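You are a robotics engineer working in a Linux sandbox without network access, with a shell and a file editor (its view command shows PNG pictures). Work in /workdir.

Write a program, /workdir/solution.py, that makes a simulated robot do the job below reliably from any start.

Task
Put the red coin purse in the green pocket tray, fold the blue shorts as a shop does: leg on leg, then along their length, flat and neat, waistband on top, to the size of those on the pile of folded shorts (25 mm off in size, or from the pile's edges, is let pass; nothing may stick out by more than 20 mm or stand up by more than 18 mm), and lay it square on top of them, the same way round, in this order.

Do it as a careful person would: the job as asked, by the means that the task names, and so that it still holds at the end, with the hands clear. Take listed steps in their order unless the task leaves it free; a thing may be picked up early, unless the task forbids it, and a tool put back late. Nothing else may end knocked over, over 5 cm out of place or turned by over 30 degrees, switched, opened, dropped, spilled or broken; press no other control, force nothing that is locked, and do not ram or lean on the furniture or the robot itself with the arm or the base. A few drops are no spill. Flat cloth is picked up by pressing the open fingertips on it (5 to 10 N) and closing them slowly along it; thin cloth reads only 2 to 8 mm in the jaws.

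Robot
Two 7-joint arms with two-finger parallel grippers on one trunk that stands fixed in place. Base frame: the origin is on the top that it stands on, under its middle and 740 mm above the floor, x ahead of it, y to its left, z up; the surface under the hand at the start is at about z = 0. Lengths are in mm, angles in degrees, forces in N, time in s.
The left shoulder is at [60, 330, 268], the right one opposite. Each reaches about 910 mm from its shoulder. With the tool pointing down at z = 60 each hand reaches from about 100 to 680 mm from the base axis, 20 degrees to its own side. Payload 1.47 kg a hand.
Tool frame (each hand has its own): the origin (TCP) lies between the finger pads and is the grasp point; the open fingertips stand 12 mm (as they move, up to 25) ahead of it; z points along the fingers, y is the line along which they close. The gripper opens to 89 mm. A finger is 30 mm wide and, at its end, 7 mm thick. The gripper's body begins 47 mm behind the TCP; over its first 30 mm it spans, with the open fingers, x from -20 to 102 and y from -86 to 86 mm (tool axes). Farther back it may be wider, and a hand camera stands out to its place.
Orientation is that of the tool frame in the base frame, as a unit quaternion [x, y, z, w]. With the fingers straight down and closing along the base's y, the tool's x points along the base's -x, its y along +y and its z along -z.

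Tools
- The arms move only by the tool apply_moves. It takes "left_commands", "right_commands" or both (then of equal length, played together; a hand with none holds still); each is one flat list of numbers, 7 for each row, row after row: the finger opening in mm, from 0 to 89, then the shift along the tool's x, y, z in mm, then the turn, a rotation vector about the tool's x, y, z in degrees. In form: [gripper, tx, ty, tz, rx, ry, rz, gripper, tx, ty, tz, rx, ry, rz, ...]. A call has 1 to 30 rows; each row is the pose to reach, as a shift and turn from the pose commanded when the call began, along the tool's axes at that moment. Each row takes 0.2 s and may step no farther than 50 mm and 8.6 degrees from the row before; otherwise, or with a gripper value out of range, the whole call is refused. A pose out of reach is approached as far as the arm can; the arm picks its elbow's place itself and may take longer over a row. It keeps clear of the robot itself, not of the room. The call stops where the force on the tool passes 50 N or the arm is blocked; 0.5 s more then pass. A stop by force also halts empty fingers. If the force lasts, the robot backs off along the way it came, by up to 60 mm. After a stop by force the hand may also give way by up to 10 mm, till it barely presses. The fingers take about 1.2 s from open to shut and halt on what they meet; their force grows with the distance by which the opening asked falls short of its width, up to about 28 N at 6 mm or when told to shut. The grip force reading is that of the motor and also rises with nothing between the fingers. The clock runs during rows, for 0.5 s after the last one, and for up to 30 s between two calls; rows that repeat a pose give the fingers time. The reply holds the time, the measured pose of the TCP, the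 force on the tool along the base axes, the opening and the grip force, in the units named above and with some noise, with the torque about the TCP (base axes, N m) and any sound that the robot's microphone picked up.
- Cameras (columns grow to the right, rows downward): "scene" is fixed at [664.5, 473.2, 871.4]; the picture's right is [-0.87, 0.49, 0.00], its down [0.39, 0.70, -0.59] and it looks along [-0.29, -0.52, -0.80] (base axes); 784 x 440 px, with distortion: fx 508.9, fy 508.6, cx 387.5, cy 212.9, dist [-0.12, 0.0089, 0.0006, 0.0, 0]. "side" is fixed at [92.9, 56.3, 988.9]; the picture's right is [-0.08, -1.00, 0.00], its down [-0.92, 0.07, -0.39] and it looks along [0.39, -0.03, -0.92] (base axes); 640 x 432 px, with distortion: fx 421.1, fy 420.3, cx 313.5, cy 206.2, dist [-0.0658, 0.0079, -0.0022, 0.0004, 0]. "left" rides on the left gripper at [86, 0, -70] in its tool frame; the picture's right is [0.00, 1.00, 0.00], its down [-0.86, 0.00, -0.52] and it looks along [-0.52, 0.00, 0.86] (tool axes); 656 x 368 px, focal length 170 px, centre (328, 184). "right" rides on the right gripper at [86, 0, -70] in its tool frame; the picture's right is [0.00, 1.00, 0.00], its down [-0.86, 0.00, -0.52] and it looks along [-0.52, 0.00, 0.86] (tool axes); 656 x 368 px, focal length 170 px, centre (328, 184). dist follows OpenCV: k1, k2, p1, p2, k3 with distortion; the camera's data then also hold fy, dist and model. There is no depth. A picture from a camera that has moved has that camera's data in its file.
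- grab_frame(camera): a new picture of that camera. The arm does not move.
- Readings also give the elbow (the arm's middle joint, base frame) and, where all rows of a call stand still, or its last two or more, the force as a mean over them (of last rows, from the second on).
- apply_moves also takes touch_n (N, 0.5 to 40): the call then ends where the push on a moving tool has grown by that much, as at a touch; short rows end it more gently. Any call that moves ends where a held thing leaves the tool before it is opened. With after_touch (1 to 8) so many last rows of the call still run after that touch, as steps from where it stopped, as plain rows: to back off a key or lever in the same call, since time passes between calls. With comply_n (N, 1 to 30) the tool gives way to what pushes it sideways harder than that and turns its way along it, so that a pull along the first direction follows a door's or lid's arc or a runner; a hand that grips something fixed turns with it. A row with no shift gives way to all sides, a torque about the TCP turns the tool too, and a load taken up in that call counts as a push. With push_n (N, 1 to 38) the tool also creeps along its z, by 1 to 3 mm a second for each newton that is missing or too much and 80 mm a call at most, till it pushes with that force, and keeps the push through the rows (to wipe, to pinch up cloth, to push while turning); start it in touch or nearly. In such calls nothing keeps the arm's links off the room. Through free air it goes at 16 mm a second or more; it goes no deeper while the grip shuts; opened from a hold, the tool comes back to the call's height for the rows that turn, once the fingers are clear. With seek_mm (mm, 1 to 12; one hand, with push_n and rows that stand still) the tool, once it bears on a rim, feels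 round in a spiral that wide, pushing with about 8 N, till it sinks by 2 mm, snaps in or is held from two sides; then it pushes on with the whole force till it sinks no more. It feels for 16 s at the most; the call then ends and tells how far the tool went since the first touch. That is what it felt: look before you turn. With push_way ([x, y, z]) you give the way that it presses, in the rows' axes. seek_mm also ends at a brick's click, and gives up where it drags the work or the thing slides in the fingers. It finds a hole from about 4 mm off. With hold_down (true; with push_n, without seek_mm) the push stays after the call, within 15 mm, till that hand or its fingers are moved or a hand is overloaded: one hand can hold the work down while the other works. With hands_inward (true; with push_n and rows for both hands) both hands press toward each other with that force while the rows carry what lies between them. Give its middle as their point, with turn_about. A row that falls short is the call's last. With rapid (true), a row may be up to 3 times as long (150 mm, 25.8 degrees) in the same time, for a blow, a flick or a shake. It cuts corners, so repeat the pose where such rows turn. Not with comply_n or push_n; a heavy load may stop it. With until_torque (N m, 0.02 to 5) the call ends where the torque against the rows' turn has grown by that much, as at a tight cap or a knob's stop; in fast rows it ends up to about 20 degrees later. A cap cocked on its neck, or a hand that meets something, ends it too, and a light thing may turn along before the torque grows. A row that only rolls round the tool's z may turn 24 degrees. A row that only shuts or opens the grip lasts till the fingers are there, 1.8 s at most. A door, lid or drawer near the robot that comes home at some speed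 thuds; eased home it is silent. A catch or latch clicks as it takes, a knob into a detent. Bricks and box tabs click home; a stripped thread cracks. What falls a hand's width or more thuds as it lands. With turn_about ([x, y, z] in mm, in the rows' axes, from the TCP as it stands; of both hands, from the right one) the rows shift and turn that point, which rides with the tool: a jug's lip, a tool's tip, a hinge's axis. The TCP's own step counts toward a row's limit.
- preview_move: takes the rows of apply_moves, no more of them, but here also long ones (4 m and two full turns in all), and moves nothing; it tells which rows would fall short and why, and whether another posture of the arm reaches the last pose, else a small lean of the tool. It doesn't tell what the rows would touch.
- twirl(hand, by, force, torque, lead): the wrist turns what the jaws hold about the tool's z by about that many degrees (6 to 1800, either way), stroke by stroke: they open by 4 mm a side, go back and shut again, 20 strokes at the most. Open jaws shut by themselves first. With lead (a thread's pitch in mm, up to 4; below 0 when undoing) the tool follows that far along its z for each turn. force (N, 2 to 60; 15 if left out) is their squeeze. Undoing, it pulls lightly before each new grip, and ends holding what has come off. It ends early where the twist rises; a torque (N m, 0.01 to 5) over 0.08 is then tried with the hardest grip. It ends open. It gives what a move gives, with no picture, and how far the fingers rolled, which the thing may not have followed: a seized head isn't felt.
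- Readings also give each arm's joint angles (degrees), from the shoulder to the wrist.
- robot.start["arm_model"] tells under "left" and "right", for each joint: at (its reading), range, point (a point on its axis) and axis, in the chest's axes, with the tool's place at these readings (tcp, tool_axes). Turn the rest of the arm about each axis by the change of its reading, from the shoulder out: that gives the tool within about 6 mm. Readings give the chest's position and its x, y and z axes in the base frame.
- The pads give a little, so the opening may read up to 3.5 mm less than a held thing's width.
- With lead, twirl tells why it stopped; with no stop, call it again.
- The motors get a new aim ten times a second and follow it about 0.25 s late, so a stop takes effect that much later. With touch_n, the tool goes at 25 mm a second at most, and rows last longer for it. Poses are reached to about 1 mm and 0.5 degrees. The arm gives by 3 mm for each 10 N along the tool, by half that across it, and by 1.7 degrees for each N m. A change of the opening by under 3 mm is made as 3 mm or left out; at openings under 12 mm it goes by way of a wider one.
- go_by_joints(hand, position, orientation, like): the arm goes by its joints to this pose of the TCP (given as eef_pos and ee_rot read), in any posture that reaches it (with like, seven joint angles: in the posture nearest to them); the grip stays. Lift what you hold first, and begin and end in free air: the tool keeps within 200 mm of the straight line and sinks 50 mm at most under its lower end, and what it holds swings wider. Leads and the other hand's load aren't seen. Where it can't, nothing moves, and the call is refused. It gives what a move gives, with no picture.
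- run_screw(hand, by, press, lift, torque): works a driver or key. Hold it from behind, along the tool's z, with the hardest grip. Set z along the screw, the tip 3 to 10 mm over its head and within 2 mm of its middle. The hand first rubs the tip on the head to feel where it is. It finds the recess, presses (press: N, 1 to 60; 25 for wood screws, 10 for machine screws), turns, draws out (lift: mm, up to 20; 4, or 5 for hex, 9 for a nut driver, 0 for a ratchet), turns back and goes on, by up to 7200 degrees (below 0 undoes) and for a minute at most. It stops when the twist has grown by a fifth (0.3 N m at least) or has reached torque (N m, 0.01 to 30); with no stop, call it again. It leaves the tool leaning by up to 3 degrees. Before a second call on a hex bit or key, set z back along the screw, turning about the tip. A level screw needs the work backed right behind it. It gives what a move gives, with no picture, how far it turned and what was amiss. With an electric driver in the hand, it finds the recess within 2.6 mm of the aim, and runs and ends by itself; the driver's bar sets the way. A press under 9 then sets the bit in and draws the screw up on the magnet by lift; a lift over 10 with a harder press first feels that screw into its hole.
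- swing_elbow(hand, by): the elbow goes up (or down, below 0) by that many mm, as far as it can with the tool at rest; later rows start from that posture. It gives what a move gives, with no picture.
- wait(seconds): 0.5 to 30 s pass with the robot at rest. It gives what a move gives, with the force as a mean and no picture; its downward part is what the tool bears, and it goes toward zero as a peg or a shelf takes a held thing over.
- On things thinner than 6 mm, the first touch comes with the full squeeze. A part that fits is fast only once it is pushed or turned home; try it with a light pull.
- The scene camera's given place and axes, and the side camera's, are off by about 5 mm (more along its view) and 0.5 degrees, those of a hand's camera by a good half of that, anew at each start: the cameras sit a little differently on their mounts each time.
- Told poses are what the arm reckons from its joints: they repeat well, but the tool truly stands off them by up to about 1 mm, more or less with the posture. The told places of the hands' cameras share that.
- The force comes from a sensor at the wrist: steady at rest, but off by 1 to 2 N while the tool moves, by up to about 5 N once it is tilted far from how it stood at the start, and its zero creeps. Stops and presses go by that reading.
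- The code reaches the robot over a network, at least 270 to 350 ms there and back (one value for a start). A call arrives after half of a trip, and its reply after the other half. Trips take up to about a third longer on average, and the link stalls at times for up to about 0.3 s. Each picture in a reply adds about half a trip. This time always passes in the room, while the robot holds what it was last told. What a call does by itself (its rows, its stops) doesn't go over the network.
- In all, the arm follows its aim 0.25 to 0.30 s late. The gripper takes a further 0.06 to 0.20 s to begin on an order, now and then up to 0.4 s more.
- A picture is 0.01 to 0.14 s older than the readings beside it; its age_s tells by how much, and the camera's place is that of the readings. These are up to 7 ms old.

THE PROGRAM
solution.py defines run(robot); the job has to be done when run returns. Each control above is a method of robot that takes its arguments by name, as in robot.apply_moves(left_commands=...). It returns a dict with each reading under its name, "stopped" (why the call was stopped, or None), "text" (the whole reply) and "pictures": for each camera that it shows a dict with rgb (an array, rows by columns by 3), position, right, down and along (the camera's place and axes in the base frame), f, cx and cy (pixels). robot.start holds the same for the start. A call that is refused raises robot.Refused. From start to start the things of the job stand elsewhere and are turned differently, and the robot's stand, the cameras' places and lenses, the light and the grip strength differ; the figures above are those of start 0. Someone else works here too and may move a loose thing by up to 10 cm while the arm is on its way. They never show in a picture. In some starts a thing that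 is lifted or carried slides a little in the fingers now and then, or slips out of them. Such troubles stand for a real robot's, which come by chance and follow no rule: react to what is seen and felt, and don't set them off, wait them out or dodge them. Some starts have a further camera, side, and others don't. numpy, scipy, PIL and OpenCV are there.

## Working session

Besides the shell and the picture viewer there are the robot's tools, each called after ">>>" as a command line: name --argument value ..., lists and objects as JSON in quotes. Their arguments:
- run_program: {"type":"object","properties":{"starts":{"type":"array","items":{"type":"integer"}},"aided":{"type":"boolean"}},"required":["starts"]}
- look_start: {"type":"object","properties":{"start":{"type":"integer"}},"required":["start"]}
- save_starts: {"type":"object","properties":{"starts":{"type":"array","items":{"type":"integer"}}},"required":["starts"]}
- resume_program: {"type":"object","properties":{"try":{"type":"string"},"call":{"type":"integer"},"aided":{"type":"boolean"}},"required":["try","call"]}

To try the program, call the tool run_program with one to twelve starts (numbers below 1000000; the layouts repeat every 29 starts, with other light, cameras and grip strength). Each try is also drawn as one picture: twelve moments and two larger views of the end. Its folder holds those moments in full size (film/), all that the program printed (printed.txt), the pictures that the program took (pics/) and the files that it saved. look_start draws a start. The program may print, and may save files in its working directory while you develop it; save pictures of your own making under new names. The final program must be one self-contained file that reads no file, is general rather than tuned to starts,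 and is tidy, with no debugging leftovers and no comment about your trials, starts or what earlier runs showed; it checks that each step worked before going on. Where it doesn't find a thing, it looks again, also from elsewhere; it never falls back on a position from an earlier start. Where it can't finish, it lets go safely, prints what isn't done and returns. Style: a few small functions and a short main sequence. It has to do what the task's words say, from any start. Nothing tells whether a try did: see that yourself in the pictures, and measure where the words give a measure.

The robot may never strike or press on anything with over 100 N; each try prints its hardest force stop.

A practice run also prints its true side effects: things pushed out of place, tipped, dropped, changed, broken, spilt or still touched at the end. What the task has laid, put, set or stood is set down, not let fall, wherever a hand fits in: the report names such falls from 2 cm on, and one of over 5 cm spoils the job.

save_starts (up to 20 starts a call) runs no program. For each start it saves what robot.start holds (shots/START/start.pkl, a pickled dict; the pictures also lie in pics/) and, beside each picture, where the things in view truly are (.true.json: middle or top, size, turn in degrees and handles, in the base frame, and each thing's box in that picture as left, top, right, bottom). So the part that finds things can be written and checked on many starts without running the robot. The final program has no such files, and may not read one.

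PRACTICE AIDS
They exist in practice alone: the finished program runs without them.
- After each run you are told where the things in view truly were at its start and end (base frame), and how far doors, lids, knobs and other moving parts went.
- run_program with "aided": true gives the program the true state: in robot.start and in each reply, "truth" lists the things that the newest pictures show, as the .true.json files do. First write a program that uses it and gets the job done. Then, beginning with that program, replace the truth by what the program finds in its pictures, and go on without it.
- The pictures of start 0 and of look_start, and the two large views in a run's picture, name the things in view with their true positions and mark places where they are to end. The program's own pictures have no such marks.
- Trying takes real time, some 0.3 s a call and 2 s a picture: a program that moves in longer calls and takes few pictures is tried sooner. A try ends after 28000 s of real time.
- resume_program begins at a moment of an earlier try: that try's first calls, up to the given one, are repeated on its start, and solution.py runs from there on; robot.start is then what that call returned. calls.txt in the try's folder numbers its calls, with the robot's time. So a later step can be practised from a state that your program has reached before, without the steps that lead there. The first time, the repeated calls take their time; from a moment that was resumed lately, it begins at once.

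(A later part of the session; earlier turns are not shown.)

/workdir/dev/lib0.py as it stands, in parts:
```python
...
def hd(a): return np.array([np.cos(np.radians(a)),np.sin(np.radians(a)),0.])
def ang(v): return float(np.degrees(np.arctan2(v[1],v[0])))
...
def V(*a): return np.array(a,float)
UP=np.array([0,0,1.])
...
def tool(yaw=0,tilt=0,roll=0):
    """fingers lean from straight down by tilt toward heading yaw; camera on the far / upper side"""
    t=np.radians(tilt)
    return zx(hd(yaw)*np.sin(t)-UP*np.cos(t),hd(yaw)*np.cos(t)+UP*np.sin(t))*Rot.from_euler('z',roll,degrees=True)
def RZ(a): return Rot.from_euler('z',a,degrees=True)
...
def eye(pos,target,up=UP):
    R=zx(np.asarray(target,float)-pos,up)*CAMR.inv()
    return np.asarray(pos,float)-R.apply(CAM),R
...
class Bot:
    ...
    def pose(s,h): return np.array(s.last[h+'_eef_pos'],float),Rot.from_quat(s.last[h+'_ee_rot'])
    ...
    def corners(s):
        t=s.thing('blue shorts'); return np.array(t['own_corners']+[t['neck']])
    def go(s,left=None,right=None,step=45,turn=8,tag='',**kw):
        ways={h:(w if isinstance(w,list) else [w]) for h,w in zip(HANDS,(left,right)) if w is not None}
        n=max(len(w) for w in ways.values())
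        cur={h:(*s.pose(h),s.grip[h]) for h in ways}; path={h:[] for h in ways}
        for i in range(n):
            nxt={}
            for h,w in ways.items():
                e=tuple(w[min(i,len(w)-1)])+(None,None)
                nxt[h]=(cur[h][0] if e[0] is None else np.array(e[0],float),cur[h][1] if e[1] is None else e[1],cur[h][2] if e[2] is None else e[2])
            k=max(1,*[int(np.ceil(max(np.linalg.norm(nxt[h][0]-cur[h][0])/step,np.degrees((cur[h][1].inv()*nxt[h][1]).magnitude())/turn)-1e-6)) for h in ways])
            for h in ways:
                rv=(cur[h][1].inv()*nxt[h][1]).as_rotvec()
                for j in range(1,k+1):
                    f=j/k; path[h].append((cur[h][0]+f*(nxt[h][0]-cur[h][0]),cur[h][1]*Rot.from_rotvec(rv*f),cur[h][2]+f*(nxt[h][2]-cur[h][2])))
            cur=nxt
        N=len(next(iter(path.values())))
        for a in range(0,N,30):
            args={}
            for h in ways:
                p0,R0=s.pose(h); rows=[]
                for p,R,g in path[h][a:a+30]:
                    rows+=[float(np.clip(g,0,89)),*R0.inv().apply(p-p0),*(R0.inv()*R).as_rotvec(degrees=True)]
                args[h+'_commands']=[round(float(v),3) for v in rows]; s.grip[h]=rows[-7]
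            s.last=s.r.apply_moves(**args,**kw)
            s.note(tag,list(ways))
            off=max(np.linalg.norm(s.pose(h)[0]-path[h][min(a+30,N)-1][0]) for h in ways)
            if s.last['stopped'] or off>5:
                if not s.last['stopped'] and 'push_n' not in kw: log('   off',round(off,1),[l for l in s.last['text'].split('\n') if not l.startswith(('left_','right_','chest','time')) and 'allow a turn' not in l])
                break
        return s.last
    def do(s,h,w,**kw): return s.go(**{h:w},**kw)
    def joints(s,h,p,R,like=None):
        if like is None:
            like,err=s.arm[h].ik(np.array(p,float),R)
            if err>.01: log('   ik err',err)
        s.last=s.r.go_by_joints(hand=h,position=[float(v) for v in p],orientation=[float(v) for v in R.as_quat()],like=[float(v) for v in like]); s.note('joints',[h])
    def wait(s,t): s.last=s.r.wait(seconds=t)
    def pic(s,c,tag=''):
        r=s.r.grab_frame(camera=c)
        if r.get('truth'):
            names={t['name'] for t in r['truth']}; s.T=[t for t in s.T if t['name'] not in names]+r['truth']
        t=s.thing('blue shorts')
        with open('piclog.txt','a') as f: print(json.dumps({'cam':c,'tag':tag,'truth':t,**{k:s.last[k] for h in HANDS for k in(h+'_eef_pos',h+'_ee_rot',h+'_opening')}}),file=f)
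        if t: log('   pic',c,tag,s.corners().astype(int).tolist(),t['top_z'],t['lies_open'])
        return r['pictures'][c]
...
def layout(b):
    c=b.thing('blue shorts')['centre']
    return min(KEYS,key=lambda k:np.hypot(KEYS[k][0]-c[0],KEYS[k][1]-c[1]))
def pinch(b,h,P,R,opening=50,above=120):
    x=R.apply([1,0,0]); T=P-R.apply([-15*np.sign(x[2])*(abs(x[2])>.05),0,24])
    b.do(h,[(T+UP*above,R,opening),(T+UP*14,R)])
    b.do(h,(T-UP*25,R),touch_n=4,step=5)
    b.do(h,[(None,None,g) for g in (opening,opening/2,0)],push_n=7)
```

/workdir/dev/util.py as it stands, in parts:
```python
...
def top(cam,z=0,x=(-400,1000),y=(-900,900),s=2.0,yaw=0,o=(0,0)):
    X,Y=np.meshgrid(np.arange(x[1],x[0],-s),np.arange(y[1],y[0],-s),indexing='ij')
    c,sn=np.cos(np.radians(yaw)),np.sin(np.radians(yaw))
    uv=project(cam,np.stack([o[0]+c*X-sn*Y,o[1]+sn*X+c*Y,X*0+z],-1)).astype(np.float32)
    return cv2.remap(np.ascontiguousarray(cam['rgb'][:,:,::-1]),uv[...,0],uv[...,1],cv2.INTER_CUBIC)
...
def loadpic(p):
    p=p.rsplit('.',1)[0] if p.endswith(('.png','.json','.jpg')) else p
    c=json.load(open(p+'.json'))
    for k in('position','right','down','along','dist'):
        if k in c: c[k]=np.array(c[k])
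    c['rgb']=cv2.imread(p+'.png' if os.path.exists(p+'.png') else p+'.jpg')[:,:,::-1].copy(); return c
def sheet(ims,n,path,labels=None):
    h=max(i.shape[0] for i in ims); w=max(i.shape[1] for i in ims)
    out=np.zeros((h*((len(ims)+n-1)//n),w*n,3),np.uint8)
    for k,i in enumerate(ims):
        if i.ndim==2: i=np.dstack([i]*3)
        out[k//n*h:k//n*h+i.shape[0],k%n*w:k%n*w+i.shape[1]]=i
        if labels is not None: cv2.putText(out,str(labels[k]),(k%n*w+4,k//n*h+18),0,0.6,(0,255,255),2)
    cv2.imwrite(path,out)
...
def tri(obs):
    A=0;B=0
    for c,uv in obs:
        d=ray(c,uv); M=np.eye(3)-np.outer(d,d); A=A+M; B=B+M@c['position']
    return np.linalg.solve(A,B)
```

View /workdir/dev/a.png

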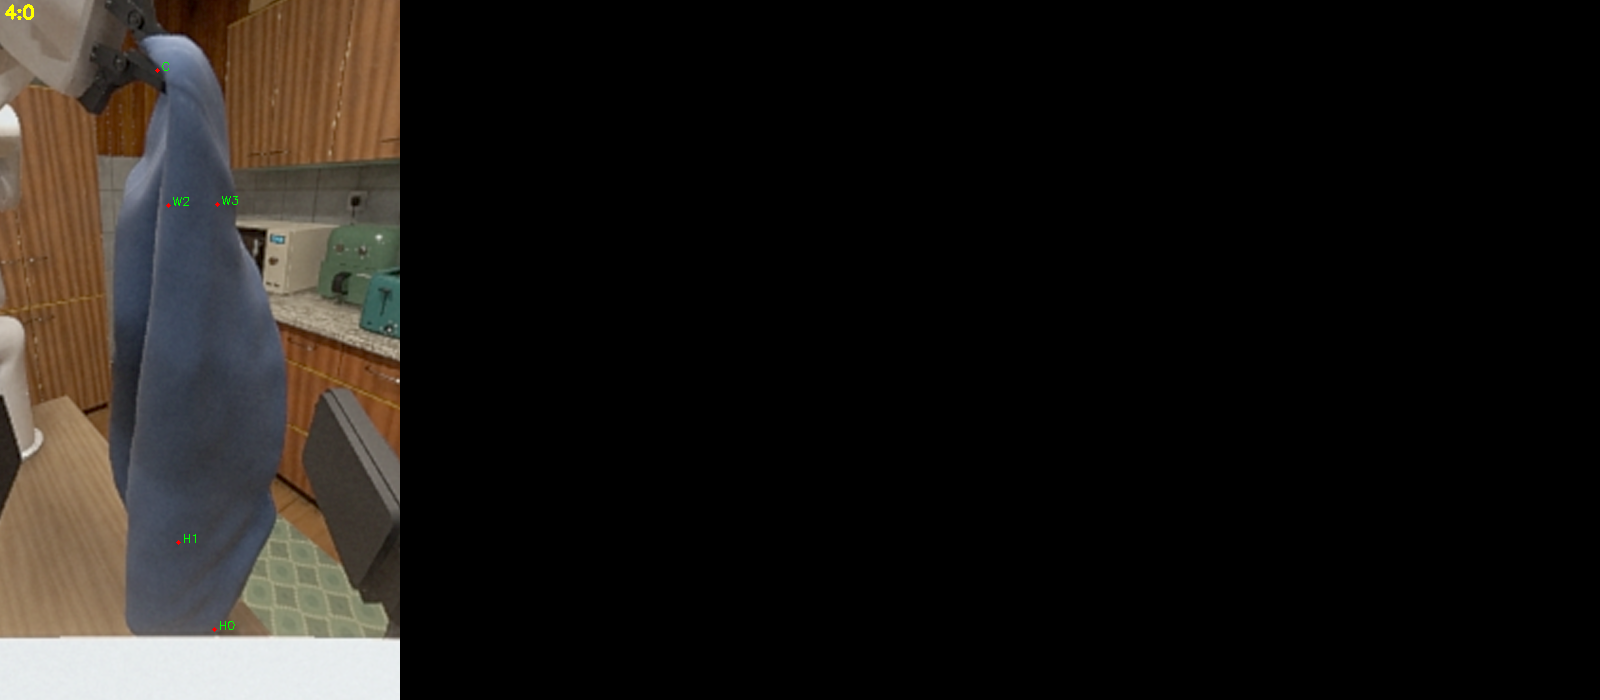

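```bash
cd /workdir/dev; cat ../runs/007*/calls.txt | tail -9 | tr '\n' ';'; cat > e6.py <<'E'
def run(robot):
    b=Bot(robot); H=V(470,40,0)
    b.go(right=eye(H-hd(95)*300+UP*580,H+UP*470))
    for yaw,tilt in((-55,72),(-10,40),(30,10),(70,0),(110,0)):
        b.go(left=(H+UP*580,tool(yaw,tilt))); b.wait(.5)
        b.pic('right'); b.pic('scene')
E
cat lib0.py e6.py > ../solution.py
```

```text
13 28.9 s grab_frame;14 31.9 s go_by_joints;15 33.3 s apply_moves;16 35.8 s apply_moves;17 37.9 s apply_moves;18 39.7 s apply_moves;19 42.8 s apply_moves;20 45.3 s go_by_joints;21 45.7 s grab_frame;
```

>>> resume_program --try "runs/007_start4" --call 18 --aided true

```text
start 4: the program ran to its end; ended at 65 s after 21 calls; force stops 0; side effects: din shorts is still touched; picture: runs/008_start4/film.png
truly, at the start (base frame, mm): red coin purse middle [362.0, -324.0, 10.0], turned 133.0 degrees; din dish top [521.0, -79.0, 4.0], turned 148.0 degrees; blue shorts middle [415.0, -639.0, 34.0], its own corners (two of the hem, then the upper outer ends) [[443.0, -676.0, 1.0], [520.0, -571.0, 1.0], [440.0, -505.0, 5.0], [324.0, -600.0, 2.0]], the middle of its top edge [448.0, -568.0, 1.0], 18% lying open; green pocket tray middle [521.0, -79.0, 11.0], turned 148.0 degrees; folded beige shorts middle [664.0, -282.0, 30.0], turned 49.0 degrees; folded grey shorts middle [685.0, -285.0, 14.0], turned 47.0 degrees; linen board middle [669.0, -280.0, 3.0], turned 48.0 degrees
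truly, at the end (base frame, mm): red coin purse middle [362.0, -324.0, 10.0], turned 133.0 degrees; din dish top [521.0, -79.0, 4.0], turned 148.0 degrees; blue shorts middle [474.0, 46.0, 310.0], its own corners (two of the hem, then the upper outer ends) [[552.0, 67.0, 33.0], [451.0, 4.0, 42.0], [376.0, 89.0, 481.0], [410.0, 81.0, 452.0]], the middle of its top edge [459.0, 38.0, 584.0], 11% lying open
```

```bash
cd /workdir/dev; cat ../runs/008*/log.txt;  python3 w.py 008 5 360x600 all 0,2,4,6,8,1,3,5,7,9
```

```text
[12s t=42.5]   R(488 -175 509) o=88.4 F=[-0.7, -2.8, -0.7] q(12 -1 -26 115 92 112 -112)
[22s t=44.8]   L(469 39 581) o=3.1 F=[-0.3, -0.6, 0.0] q(59 -32 -20 123 28 20 -41)
   pic right  [[525, -37, 68], [499, 98, 71], [468, 96, 438], [503, 80, 476], [462, 50, 576]] 605.0 0.1
   pic scene  [[491, -84, 74], [459, 48, 67], [467, 91, 436], [502, 76, 473], [462, 50, 576]] 605.0 0.1
[45s t=49.5]   L(470 41 580) o=3.1 F=[-0.4, -0.6, 0.1] q(14 -14 24 88 -14 70 30)
   pic right  [[562, 8, 49], [461, 64, 50], [400, 105, 466], [455, 99, 464], [457, 42, 583]] 598.0 0.11
   pic scene  [[557, -1, 49], [453, 58, 50], [407, 109, 465], [454, 98, 463], [457, 42, 583]] 598.0 0.11
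[65s t=54.1]   L(469 40 578) o=3.1 F=[-0.1, -0.4, 0.0] q(35 26 28 24 -35 122 57)
   pic right  [[555, 75, 35], [455, -1, 44], [377, 87, 481], [409, 81, 454], [458, 36, 585]] 590.0 0.12
   pic scene  [[554, 63, 34], [452, 0, 43], [378, 88, 480], [410, 81, 454], [458, 36, 585]] 590.0 0.12
[79s t=58.5]   L(468 41 578) o=3.1 F=[-0.1, -0.5, 0.0] q(35 26 28 24 -35 122 57)
   pic right  [[555, 61, 34], [453, 4, 43], [378, 93, 482], [411, 85, 453], [459, 37, 585]] 589.0 0.11
   pic scene  [[552, 47, 34], [445, 6, 43], [381, 96, 483], [413, 87, 453], [459, 37, 585]] 589.0 0.11
[90s t=62.3]   L(468 41 577) o=3.1 F=[0.2, -0.4, 0.3] q(33 24 28 26 -34 120 60)
   pic right  [[554, 72, 33], [453, 1, 42], [375, 88, 481], [409, 81, 452], [459, 38, 584]] 589.0 0.12
   pic scene  [[552, 70, 33], [452, 4, 42], [376, 88, 481], [409, 81, 452], [459, 38, 584]] 588.0 0.11
```

View /workdir/dev/a.png

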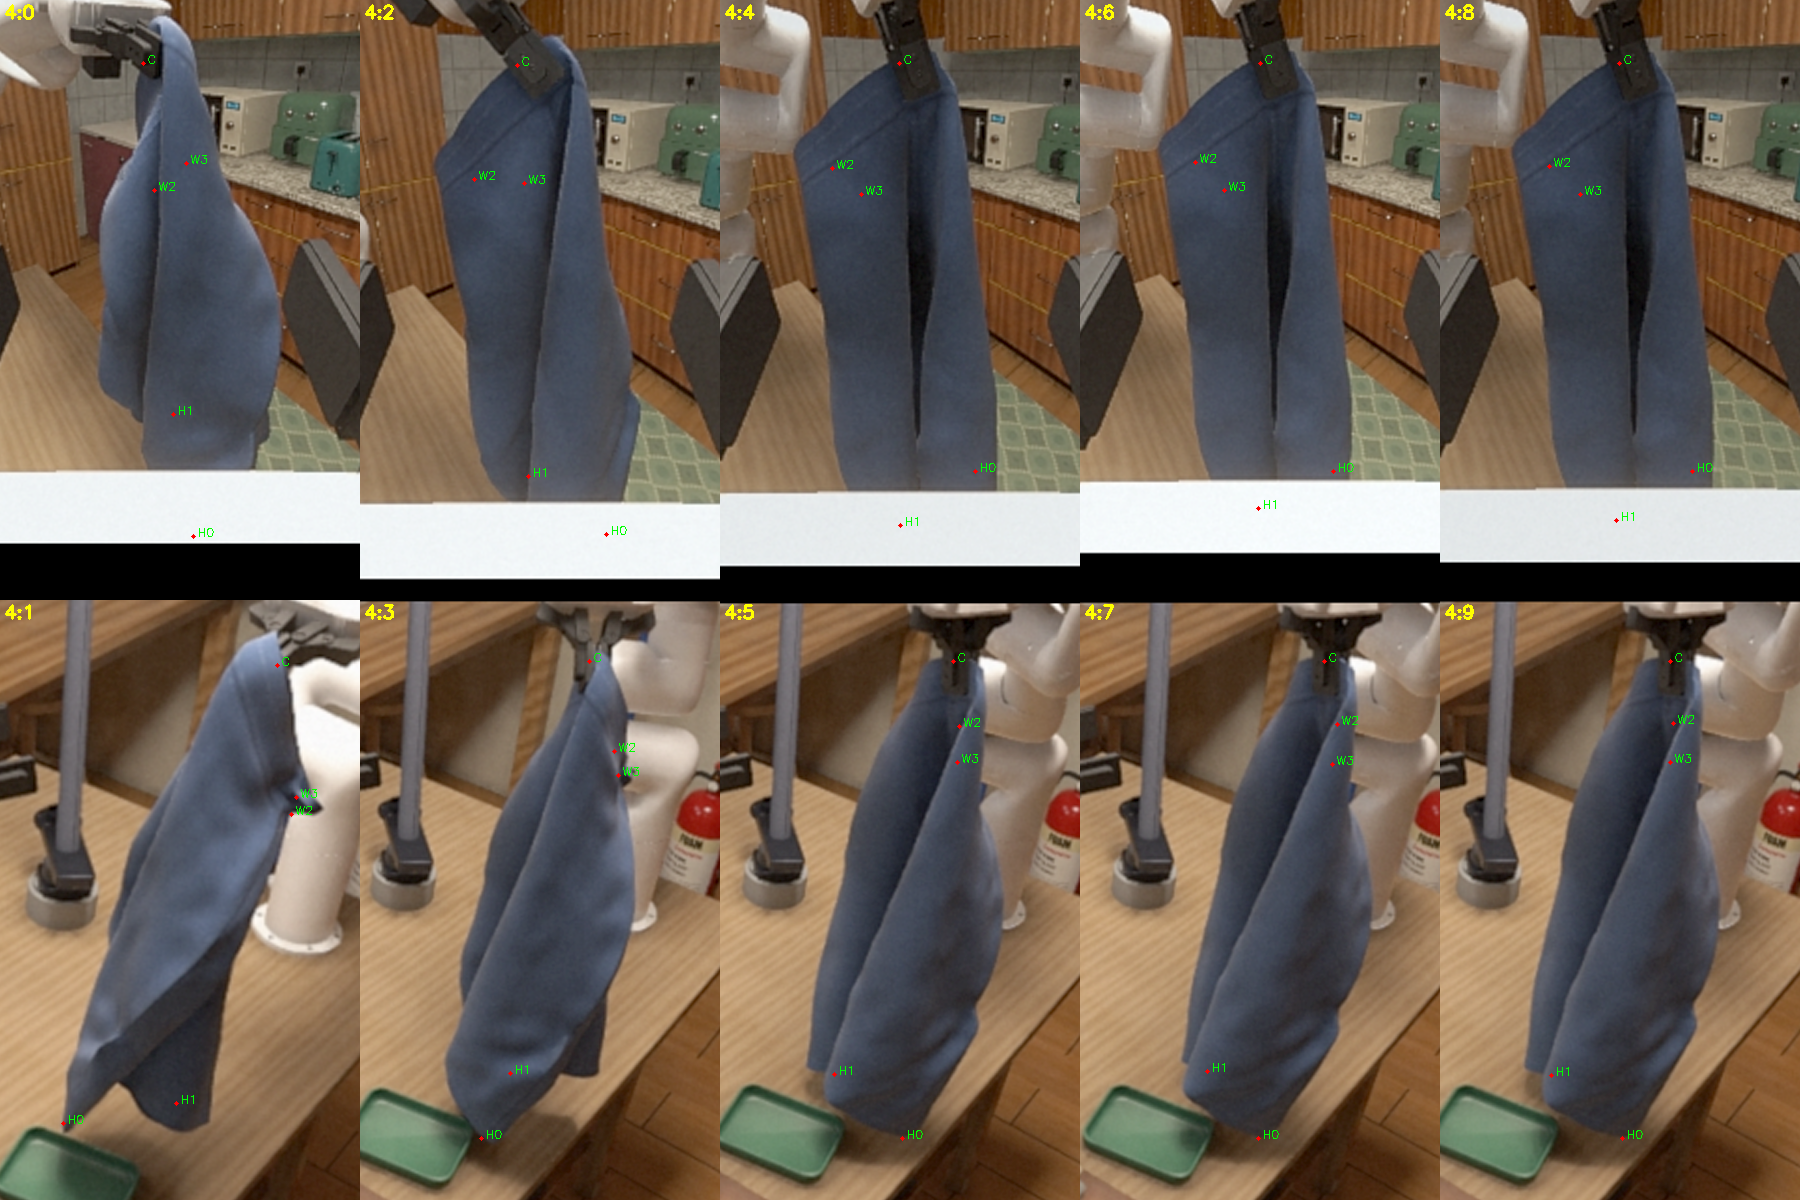

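```bash
cd /workdir/dev; python3 - <<'E'
from util import *
a=loadpic('../runs/003_start0/pics/003_right.png'); b=loadpic('../runs/003_start0/pics/006_right.png')
f=lambda p,q:tri([(a,(440-p[0]/4-.5,280-p[1]/4-.5)),(b,(460-(q[0]-920)/4-.5,280-q[1]/4-.5))]).round()
print('tip',f((611,588),(1678,612)),'band/fold',f((510,552),(1490,567)),'fold tip',f((370,663),(1335,718)))
ims=[]
for c in(a,b):
    im=top(c,z=8,x=(540,700),y=(-340,-180),s=.25); im=np.clip(im*1.4,0,255).astype(np.uint8)
    for k in range(0,640,80): im[k,::4]=255; im[::4,k]=255
    ims.append(im)
sheet(ims,2,'a.png')
E
```

```text
tip [ 584. -275.   10.] band/fold [ 597. -233.   12.] fold tip [ 557. -188.    7.]
```

View /workdir/dev/a.png

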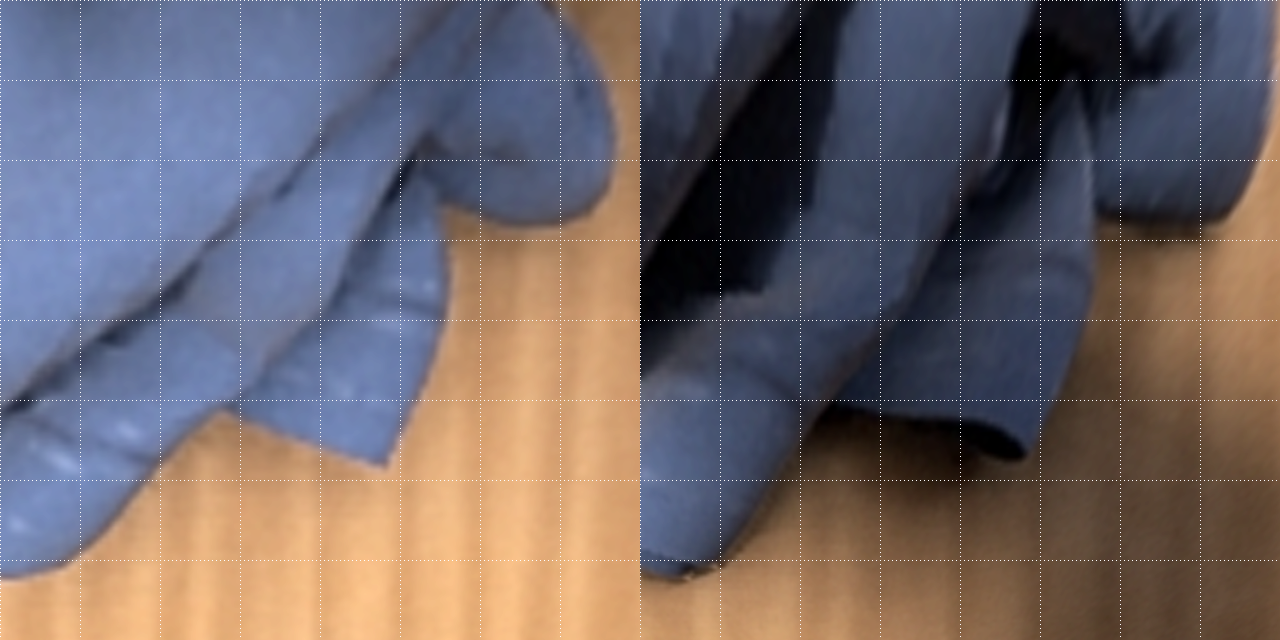

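```bash
cd /workdir/dev; python3 - <<'E'
s=open('lib0.py').read()
s=s.replace("turn=8,tag='',**kw):\n        ways","turn=8,tag='',calm=0,**kw):\n        ways")
s=s.replace("        N=len(next(iter(path.values())))\n","""        if calm:
            for h in ways:
                full=[(*s.pose(h),s.grip[h])]*(calm-1)+path[h]+path[h][-1:]*(calm-1)
                path[h]=[(np.mean([e[0] for e in full[i:i+calm]],0),Rot.concatenate([e[1] for e in full[i:i+calm]]).mean(),full[i+calm-1][2]) for i in range(len(full)-calm+1)]
        N=len(next(iter(path.values())))
""")
s=s.replace("if s.last['stopped'] or off>5:","if s.last['stopped'] or off>8:")
open('lib0.py','w').write(s)
E
cat > e7.py <<'E'
VAR=[(-20,35,12,6,32),(-20,50,20,6,32),(-20,20,6,6,32),(-20,35,12,3,44),(0,45,15,7,36),(25,50,11,11,44)]
STARTS=[5,3,4,14,6,7,16,1,10,17,12,23]
def run(robot):
    b=Bot(robot); s=layout(b); hh,tilt,d,c,op=VAR[STARTS.index(s)%6]
    h='left' if s in(16,1,17) else 'right'; o=OTHER[h]; m=SIDE[o]
    oc=b.corners(); a=ang(oc[0]-oc[2])+35
    tip=oc[3]*[1,1,0]+RZ(a).apply([-8,-10,0])
    H=V(450,-100*m,0)
    P=tip+hd(a-20)*d+hd(a+70)*c; R=tool(a+hh,tilt)
    view=lambda k:eye(H-hd(k*m)*330+UP*600,H+UP*470)
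    b.joints(o,V(330,330*m,450),tool(-30*m,40))
    b.joints(h,*eye(tip+hd(a+25)*20+UP*260,tip+hd(a+25)*30,hd(a+hh))); b.pic(h,'heap')
    b.joints(h,P+UP*150,R); b.pic(h,'near')
    pinch(b,h,P,R,op,100)
    b.do(h,[(P+UP*380,R)])
    b.go(**{h:(H+UP*780,tool(45*m,75)),o:view(-95)},calm=6)
    b.pic(o,'hang')
    for k in(-55,-15):
        b.do(o,view(k)); b.pic(o,'hang')
E
cat lib0.py e7.py > ../solution.py
```

```text
(no output)
```

>>> run_program --starts '[5,3,4,14,6,7,16,1,10,17,12,23]' --aided true

```text
start 5: the program ran to its end; ended at 32 s after 15 calls; force stops 0; side effects: din shorts is still touched; picture: runs/009_start5/film.png
truly, at the start (base frame, mm): red coin purse middle [447.0, 10.0, 10.0], turned -150.0 degrees; din dish top [370.0, 157.0, 4.0], turned -170.0 degrees; blue shorts middle [639.0, -218.0, 34.0], its own corners (two of the hem, then the upper outer ends) [[682.0, -237.0, 1.0], [698.0, -108.0, 1.0], [595.0, -89.0, 5.0], [542.0, -229.0, 2.0]], the middle of its top edge [634.0, -140.0, 1.0], 18% lying open; green pocket tray middle [370.0, 157.0, 11.0], turned -170.0 degrees; folded beige shorts middle [619.0, 233.0, 30.0], turned 90.0 degrees; folded grey shorts middle [638.0, 247.0, 14.0], turned 88.0 degrees; linen board middle [621.0, 237.0, 3.0], turned 89.0 degrees
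truly, at the end (base frame, mm): red coin purse middle [447.0, 10.0, 10.0], turned -150.0 degrees; din dish top [370.0, 157.0, 4.0], turned -170.0 degrees; blue shorts middle [478.0, -75.0, 453.0], its own corners (two of the hem, then the upper outer ends) [[510.0, -151.0, 335.0], [393.0, -47.0, 125.0], [396.0, -114.0, 418.0], [456.0, -87.0, 745.0]], the middle of its top edge [431.0, -121.0, 568.0], 12% lying open

start 3: the program ran to its end; ended at 30 s after 15 calls; force stops 0; side effects: din shorts is still touched; picture: runs/009_start3/film.png
truly, at the start (base frame, mm): red coin purse middle [383.0, -444.0, 10.0], turned 132.0 degrees; din dish top [454.0, -200.0, 4.0], turned 131.0 degrees; blue shorts middle [416.0, -709.0, 34.0], its own corners (two of the hem, then the upper outer ends) [[444.0, -746.0, 1.0], [520.0, -640.0, 1.0], [440.0, -575.0, 5.0], [325.0, -671.0, 2.0]], the middle of its top edge [448.0, -638.0, 1.0], 18% lying open; green pocket tray middle [454.0, -200.0, 11.0], turned 131.0 degrees; folded beige shorts middle [655.0, -358.0, 30.0], turned 43.0 degrees; folded grey shorts middle [677.0, -365.0, 14.0], turned 41.0 degrees; linen board middle [660.0, -357.0, 3.0], turned 42.0 degrees
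truly, at the end (base frame, mm): red coin purse middle [383.0, -444.0, 10.0], turned 132.0 degrees; din dish top [454.0, -200.0, 4.0], turned 131.0 degrees; blue shorts middle [469.0, -83.0, 439.0], its own corners (two of the hem, then the upper outer ends) [[527.0, -146.0, 319.0], [370.0, -68.0, 109.0], [392.0, -121.0, 406.0], [451.0, -108.0, 748.0]], the middle of its top edge [425.0, -138.0, 557.0], 12% lying open

start 4: the program ran to its end; ended at 29 s after 15 calls; force stops 0; side effects: din shorts is still touched; picture: runs/009_start4/film.png
truly, at the start (base frame, mm): red coin purse middle [362.0, -324.0, 10.0], turned 133.0 degrees; din dish top [521.0, -79.0, 4.0], turned 148.0 degrees; blue shorts middle [415.0, -639.0, 34.0], its own corners (two of the hem, then the upper outer ends) [[443.0, -676.0, 1.0], [520.0, -571.0, 1.0], [440.0, -505.0, 5.0], [324.0, -600.0, 2.0]], the middle of its top edge [448.0, -568.0, 1.0], 18% lying open; green pocket tray middle [521.0, -79.0, 11.0], turned 148.0 degrees; folded beige shorts middle [664.0, -282.0, 30.0], turned 49.0 degrees; folded grey shorts middle [685.0, -285.0, 14.0], turned 47.0 degrees; linen board middle [669.0, -280.0, 3.0], turned 48.0 degrees
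truly, at the end (base frame, mm): red coin purse middle [362.0, -324.0, 10.0], turned 133.0 degrees; din dish top [521.0, -79.0, 4.0], turned 148.0 degrees; blue shorts middle [477.0, -77.0, 478.0], its own corners (two of the hem, then the upper outer ends) [[475.0, -156.0, 361.0], [391.0, -31.0, 153.0], [400.0, -82.0, 438.0], [464.0, -87.0, 747.0]], the middle of its top edge [420.0, -99.0, 581.0], 12% lying open

start 14: the program ran to its end; ended at 31 s after 15 calls; force stops 0; side effects: din shorts is still touched; picture: runs/009_start14/film.png
truly, at the start (base frame, mm): red coin purse middle [485.0, -38.0, 10.0], turned -164.0 degrees; din dish top [382.0, 175.0, 4.0], turned 180.0 degrees; blue shorts middle [681.0, -211.0, 34.0], its own corners (two of the hem, then the upper outer ends) [[727.0, -218.0, 1.0], [709.0, -89.0, 1.0], [605.0, -97.0, 5.0], [589.0, -246.0, 2.0]], the middle of its top edge [655.0, -137.0, 1.0], 18% lying open; green pocket tray middle [382.0, 175.0, 11.0], turned 180.0 degrees; folded beige shorts middle [617.0, 209.0, 30.0], turned 91.0 degrees; folded grey shorts middle [635.0, 224.0, 14.0], turned 88.0 degrees; linen board middle [619.0, 213.0, 3.0], turned 90.0 degrees
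truly, at the end (base frame, mm): red coin purse middle [485.0, -38.0, 10.0], turned -164.0 degrees; din dish top [382.0, 175.0, 4.0], turned 180.0 degrees; blue shorts middle [470.0, -81.0, 439.0], its own corners (two of the hem, then the upper outer ends) [[540.0, -131.0, 317.0], [382.0, -77.0, 109.0], [399.0, -147.0, 410.0], [453.0, -101.0, 748.0]], the middle of its top edge [436.0, -145.0, 559.0], 12% lying open

start 6: the program crashed; ended at 8 s after 4 calls; force stops 0; side effects: none; picture: runs/009_start6/film.png
truly, at the start (base frame, mm): red coin purse middle [308.0, -361.0, 10.0], turned 161.0 degrees; din dish top [374.0, -154.0, 4.0], turned 164.0 degrees; blue shorts middle [297.0, -616.0, 34.0], its own corners (two of the hem, then the upper outer ends) [[309.0, -661.0, 1.0], [420.0, -594.0, 1.0], [371.0, -502.0, 5.0], [228.0, -547.0, 2.0]], the middle of its top edge [355.0, -563.0, 1.0], 18% lying open; folded beige shorts middle [582.0, -308.0, 30.0], turned 47.0 degrees; folded grey shorts middle [605.0, -311.0, 14.0], turned 44.0 degrees; green pocket tray middle [374.0, -154.0, 11.0], turned 164.0 degrees; linen board middle [586.0, -307.0, 3.0], turned 46.0 degrees
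truly, at the end (base frame, mm): red coin purse middle [308.0, -361.0, 10.0], turned 161.0 degrees; din dish top [374.0, -154.0, 4.0], turned 164.0 degrees; blue shorts middle [297.0, -616.0, 34.0], its own corners (two of the hem, then the upper outer ends) [[309.0, -661.0, 1.0], [420.0, -594.0, 1.0], [371.0, -502.0, 5.0], [228.0, -547.0, 2.0]], the middle of its top edge [355.0, -563.0, 1.0], 18% lying open; green pocket tray middle [374.0, -154.0, 11.0], turned 164.0 degrees; folded beige shorts middle [582.0, -308.0, 30.0], turned 47.0 degrees; folded grey shorts middle [605.0, -311.0, 14.0], turned 44.0 degrees; linen board middle [586.0, -307.0, 3.0], turned 46.0 degrees
Traceback (most recent call last):
  File "solution.py", line 131, in run
    b.joints(h,P+UP*150,R); b.pic(h,'near')
    ~~~~~~~~^^^^^^^^^^^^^^
  File "solution.py", line 100, in joints
    s.last=s.r.go_by_joints(hand=h,position=[float(v) for v in p],orientation=[float(v) for v in R.as_quat()],like=[float(v) for v in like]); s.note('joints',[h])
           ~~~~~~~~~~~~~~~~^^^^^^^^^^^^^^^^^^^^^^^^^^^^^^^^^^^^^^^^^^^^^^^^^^^^^^^^^^^^^^^^^^^^^^^^^^^^^^^^^^^^^^^^^^^^^^^^^^^^^^^^^^^^^^^^^
Refused: it found no way there; nothing moved

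start 7: the program crashed; ended at 3 s after 2 calls; force stops 0; side effects: none; picture: runs/009_start7/film.png
truly, at the start (base frame, mm): red coin purse middle [340.0, -341.0, 10.0], turned 115.0 degrees; din dish top [422.0, -88.0, 4.0], turned 152.0 degrees; blue shorts middle [347.0, -622.0, 34.0], its own corners (two of the hem, then the upper outer ends) [[373.0, -660.0, 1.0], [454.0, -559.0, 1.0], [377.0, -489.0, 5.0], [258.0, -581.0, 2.0]], the middle of its top edge [383.0, -552.0, 1.0], 18% lying open; green pocket tray middle [422.0, -88.0, 11.0], turned 152.0 degrees; folded beige shorts middle [586.0, -278.0, 30.0], turned 45.0 degrees; folded grey shorts middle [609.0, -282.0, 14.0], turned 42.0 degrees; linen board middle [591.0, -276.0, 3.0], turned 44.0 degrees
truly, at the end (base frame, mm): red coin purse middle [340.0, -341.0, 10.0], turned 115.0 degrees; din dish top [422.0, -88.0, 4.0], turned 152.0 degrees; blue shorts middle [347.0, -622.0, 34.0], its own corners (two of the hem, then the upper outer ends) [[373.0, -660.0, 1.0], [454.0, -559.0, 1.0], [377.0, -489.0, 5.0], [258.0, -581.0, 2.0]], the middle of its top edge [383.0, -552.0, 1.0], 18% lying open; folded beige shorts middle [586.0, -278.0, 30.0], turned 45.0 degrees; folded grey shorts middle [609.0, -282.0, 14.0], turned 42.0 degrees; linen board middle [591.0, -276.0, 3.0], turned 44.0 degrees
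Traceback (most recent call last):
  File "solution.py", line 130, in run
    b.joints(h,*eye(tip+hd(a+25)*20+UP*260,tip+hd(a+25)*30,hd(a+hh))); b.pic(h,'heap')
    ~~~~~~~~^^^^^^^^^^^^^^^^^^^^^^^^^^^^^^^^^^^^^^^^^^^^^^^^^^^^^^^^^
  File "solution.py", line 100, in joints
    s.last=s.r.go_by_joints(hand=h,position=[float(v) for v in p],orientation=[float(v) for v in R.as_quat()],like=[float(v) for v in like]); s.note('joints',[h])
           ~~~~~~~~~~~~~~~~^^^^^^^^^^^^^^^^^^^^^^^^^^^^^^^^^^^^^^^^^^^^^^^^^^^^^^^^^^^^^^^^^^^^^^^^^^^^^^^^^^^^^^^^^^^^^^^^^^^^^^^^^^^^^^^^^
Refused: it found no way there; nothing moved

start 16: the program ran to its end; ended at 28 s after 15 calls; force stops 0; side effects: din shorts is still touched; picture: runs/009_start16/film.png
truly, at the start (base frame, mm): red coin purse middle [479.0, 297.0, 10.0], turned -145.0 degrees; din dish top [238.0, 429.0, 4.0], turned -135.0 degrees; blue shorts middle [772.0, 303.0, 34.0], its own corners (two of the hem, then the upper outer ends) [[809.0, 332.0, 1.0], [702.0, 406.0, 1.0], [638.0, 324.0, 5.0], [737.0, 212.0, 2.0]], the middle of its top edge [701.0, 334.0, 1.0], 18% lying open; folded beige shorts middle [422.0, 592.0, 30.0], turned 139.0 degrees; folded grey shorts middle [425.0, 613.0, 14.0], turned 136.0 degrees; linen board middle [420.0, 596.0, 3.0], turned 137.0 degrees; green pocket tray middle [238.0, 429.0, 11.0], turned -135.0 degrees
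truly, at the end (base frame, mm): red coin purse middle [479.0, 297.0, 10.0], turned -145.0 degrees; din dish top [238.0, 429.0, 4.0], turned -135.0 degrees; blue shorts middle [464.0, 84.0, 436.0], its own corners (two of the hem, then the upper outer ends) [[374.0, 78.0, 314.0], [556.0, 114.0, 106.0], [435.0, 196.0, 418.0], [442.0, 95.0, 747.0]], the middle of its top edge [410.0, 154.0, 562.0], 12% lying open

start 1: the program crashed; ended at 9 s after 4 calls; force stops 0; side effects: none; picture: runs/009_start1/film.png
truly, at the start (base frame, mm): red coin purse middle [208.0, -128.0, 10.0], turned 142.0 degrees; din dish top [370.0, 121.0, 4.0], turned 149.0 degrees; blue shorts middle [295.0, -381.0, 34.0], its own corners (two of the hem, then the upper outer ends) [[320.0, -421.0, 1.0], [405.0, -323.0, 1.0], [331.0, -250.0, 6.0], [208.0, -336.0, 2.0]], the middle of its top edge [334.0, -313.0, 1.0], 18% lying open; folded beige shorts middle [517.0, -83.0, 30.0], turned 44.0 degrees; folded grey shorts middle [539.0, -88.0, 14.0], turned 41.0 degrees; linen board middle [522.0, -82.0, 3.0], turned 43.0 degrees; green pocket tray middle [370.0, 121.0, 11.0], turned 149.0 degrees
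truly, at the end (base frame, mm): red coin purse middle [208.0, -128.0, 10.0], turned 142.0 degrees; din dish top [370.0, 121.0, 4.0], turned 149.0 degrees; blue shorts middle [295.0, -381.0, 34.0], its own corners (two of the hem, then the upper outer ends) [[320.0, -421.0, 1.0], [405.0, -323.0, 1.0], [331.0, -250.0, 6.0], [208.0, -336.0, 2.0]], the middle of its top edge [334.0, -313.0, 1.0], 18% lying open; folded beige shorts middle [517.0, -83.0, 30.0], turned 44.0 degrees; folded grey shorts middle [539.0, -88.0, 14.0], turned 41.0 degrees; linen board middle [522.0, -82.0, 3.0], turned 43.0 degrees
Traceback (most recent call last):
  File "solution.py", line 131, in run
    b.joints(h,P+UP*150,R); b.pic(h,'near')
    ~~~~~~~~^^^^^^^^^^^^^^
  File "solution.py", line 100, in joints
    s.last=s.r.go_by_joints(hand=h,position=[float(v) for v in p],orientation=[float(v) for v in R.as_quat()],like=[float(v) for v in like]); s.note('joints',[h])
           ~~~~~~~~~~~~~~~~^^^^^^^^^^^^^^^^^^^^^^^^^^^^^^^^^^^^^^^^^^^^^^^^^^^^^^^^^^^^^^^^^^^^^^^^^^^^^^^^^^^^^^^^^^^^^^^^^^^^^^^^^^^^^^^^^
Refused: it found no way there; nothing moved

start 10: the program ran to its end; ended at 28 s after 15 calls; force stops 0; side effects: din shorts is still touched; picture: runs/009_start10/film.png
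truly, at the start (base frame, mm): red coin purse middle [333.0, -242.0, 10.0], turned 104.0 degrees; din dish top [441.0, -101.0, 4.0], turned 135.0 degrees; blue shorts middle [365.0, -608.0, 34.0], its own corners (two of the hem, then the upper outer ends) [[386.0, -650.0, 1.0], [480.0, -561.0, 1.0], [413.0, -481.0, 5.0], [282.0, -555.0, 2.0]], the middle of its top edge [410.0, -545.0, 1.0], 18% lying open; green pocket tray middle [441.0, -101.0, 11.0], turned 135.0 degrees; folded beige shorts middle [632.0, -239.0, 30.0], turned 47.0 degrees; folded grey shorts middle [655.0, -242.0, 14.0], turned 44.0 degrees; linen board middle [637.0, -238.0, 3.0], turned 46.0 degrees
truly, at the end (base frame, mm): red coin purse middle [333.0, -242.0, 10.0], turned 104.0 degrees; din dish top [441.0, -101.0, 4.0], turned 135.0 degrees; blue shorts middle [488.0, -77.0, 477.0], its own corners (two of the hem, then the upper outer ends) [[491.0, -155.0, 359.0], [404.0, -40.0, 150.0], [415.0, -86.0, 434.0], [467.0, -85.0, 746.0]], the middle of its top edge [432.0, -98.0, 578.0], 11% lying open

start 17: the program crashed; ended at 5 s after 2 calls; force stops 0; side effects: none; picture: runs/009_start17/film.png
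truly, at the start (base frame, mm): red coin purse middle [237.0, -163.0, 10.0], turned 149.0 degrees; din dish top [370.0, 65.0, 4.0], turned 125.0 degrees; blue shorts middle [262.0, -485.0, 34.0], its own corners (two of the hem, then the upper outer ends) [[292.0, -520.0, 1.0], [362.0, -411.0, 1.0], [278.0, -350.0, 5.0], [169.0, -453.0, 2.0]], the middle of its top edge [291.0, -412.0, 1.0], 18% lying open; folded beige shorts middle [519.0, -139.0, 30.0], turned 48.0 degrees; green pocket tray middle [370.0, 65.0, 11.0], turned 125.0 degrees; folded grey shorts middle [541.0, -143.0, 14.0], turned 45.0 degrees; linen board middle [524.0, -138.0, 3.0], turned 46.0 degrees
truly, at the end (base frame, mm): red coin purse middle [237.0, -163.0, 10.0], turned 149.0 degrees; din dish top [370.0, 65.0, 4.0], turned 125.0 degrees; blue shorts middle [262.0, -485.0, 34.0], its own corners (two of the hem, then the upper outer ends) [[292.0, -520.0, 1.0], [362.0, -411.0, 1.0], [278.0, -350.0, 5.0], [169.0, -453.0, 2.0]], the middle of its top edge [291.0, -412.0, 1.0], 18% lying open; folded beige shorts middle [519.0, -139.0, 30.0], turned 48.0 degrees; green pocket tray middle [370.0, 65.0, 11.0], turned 125.0 degrees; folded grey shorts middle [541.0, -143.0, 14.0], turned 45.0 degrees; linen board middle [524.0, -138.0, 3.0], turned 46.0 degrees
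Traceback (most recent call last):
  File "solution.py", line 130, in run
    b.joints(h,*eye(tip+hd(a+25)*20+UP*260,tip+hd(a+25)*30,hd(a+hh))); b.pic(h,'heap')
    ~~~~~~~~^^^^^^^^^^^^^^^^^^^^^^^^^^^^^^^^^^^^^^^^^^^^^^^^^^^^^^^^^
  File "solution.py", line 100, in joints
    s.last=s.r.go_by_joints(hand=h,position=[float(v) for v in p],orientation=[float(v) for v in R.as_quat()],like=[float(v) for v in like]); s.note('joints',[h])
           ~~~~~~~~~~~~~~~~^^^^^^^^^^^^^^^^^^^^^^^^^^^^^^^^^^^^^^^^^^^^^^^^^^^^^^^^^^^^^^^^^^^^^^^^^^^^^^^^^^^^^^^^^^^^^^^^^^^^^^^^^^^^^^^^^
Refused: it found no way there; nothing moved

start 12: the program ran to its end; ended at 28 s after 15 calls; force stops 0; side effects: din shorts is still touched; picture: runs/009_start12/film.png
truly, at the start (base frame, mm): red coin purse middle [381.0, -217.0, 10.0], turned 143.0 degrees; din dish top [463.0, -66.0, 4.0], turned 125.0 degrees; blue shorts middle [375.0, -540.0, 34.0], its own corners (two of the hem, then the upper outer ends) [[389.0, -584.0, 1.0], [496.0, -511.0, 1.0], [442.0, -422.0, 5.0], [302.0, -475.0, 2.0]], the middle of its top edge [429.0, -484.0, 1.0], 18% lying open; green pocket tray middle [463.0, -66.0, 11.0], turned 125.0 degrees; folded beige shorts middle [666.0, -202.0, 30.0], turned 48.0 degrees; folded grey shorts middle [688.0, -206.0, 14.0], turned 46.0 degrees; linen board middle [670.0, -201.0, 3.0], turned 47.0 degrees
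truly, at the end (base frame, mm): red coin purse middle [381.0, -217.0, 10.0], turned 143.0 degrees; din dish top [463.0, -66.0, 4.0], turned 125.0 degrees; blue shorts middle [482.0, -79.0, 465.0], its own corners (two of the hem, then the upper outer ends) [[463.0, -161.0, 344.0], [429.0, -12.0, 139.0], [398.0, -64.0, 426.0], [464.0, -94.0, 747.0]], the middle of its top edge [418.0, -83.0, 576.0], 12% lying open

start 23: the program ran to its end; ended at 30 s after 15 calls; force stops 0; side effects: din shorts is still touched; picture: runs/009_start23/film.png
truly, at the start (base frame, mm): red coin purse middle [453.0, 14.0, 10.0], turned -175.0 degrees; din dish top [383.0, 177.0, 4.0], turned 174.0 degrees; blue shorts middle [691.0, -207.0, 34.0], its own corners (two of the hem, then the upper outer ends) [[737.0, -211.0, 1.0], [711.0, -84.0, 1.0], [608.0, -99.0, 5.0], [602.0, -249.0, 2.0]], the middle of its top edge [660.0, -135.0, 1.0], 18% lying open; green pocket tray middle [383.0, 177.0, 11.0], turned 174.0 degrees; folded beige shorts middle [617.0, 227.0, 30.0], turned 92.0 degrees; folded grey shorts middle [635.0, 241.0, 14.0], turned 90.0 degrees; linen board middle [620.0, 231.0, 3.0], turned 91.0 degrees
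truly, at the end (base frame, mm): red coin purse middle [453.0, 14.0, 10.0], turned -175.0 degrees; din dish top [383.0, 177.0, 4.0], turned 174.0 degrees; blue shorts middle [511.0, -111.0, 381.0], its own corners (two of the hem, then the upper outer ends) [[445.0, -169.0, 251.0], [526.0, -17.0, 60.0], [428.0, -52.0, 367.0], [494.0, -120.0, 679.0]], the middle of its top edge [438.0, -94.0, 503.0], 13% lying open
```

```bash
cd /workdir/dev; for s in 5 3 4 14 6 7 16 1 10 17 12 23; do echo $s $(grep -c "off\|ik err" ../runs/009_start$s/log.txt) $(tail -2 ../runs/009_start$s/log.txt | head -1| cut -c1-16); done;  python3 w.py 009 12 160x400 5,3,4,14,6,7,16,1,10,17,12,23 hang
```

```text
5 0 [110s t=31.4]
3 0 [121s t=29.4]
4 0 [115s t=28.0]
14 0 [113s t=30.4]
6 2 pic right hea
7 1 [4s t=2.7] joint
16 0 [111s t=27.7]
1 0 [5s t=8.1] joint
10 0 [119s t=27.1]
17 0 [3s t=4.5] joint
12 1 [111s t=27.1]
23 1 [114s t=29.5]Traceback (most recent call last):
  File "/workdir/dev/w.py", line 29, in <module>
    P=pics(run); k=sys.argv[5]
  File "/workdir/dev/w.py", line 7, in pics
    L=[json.loads(l) for l in open(run+'/piclog.txt')]
                              ~~~~^^^^^^^^^^^^^^^^^^^
FileNotFoundError: [Errno 2] No such file or directory: '/workdir/runs/009_start7/piclog.txt'
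```

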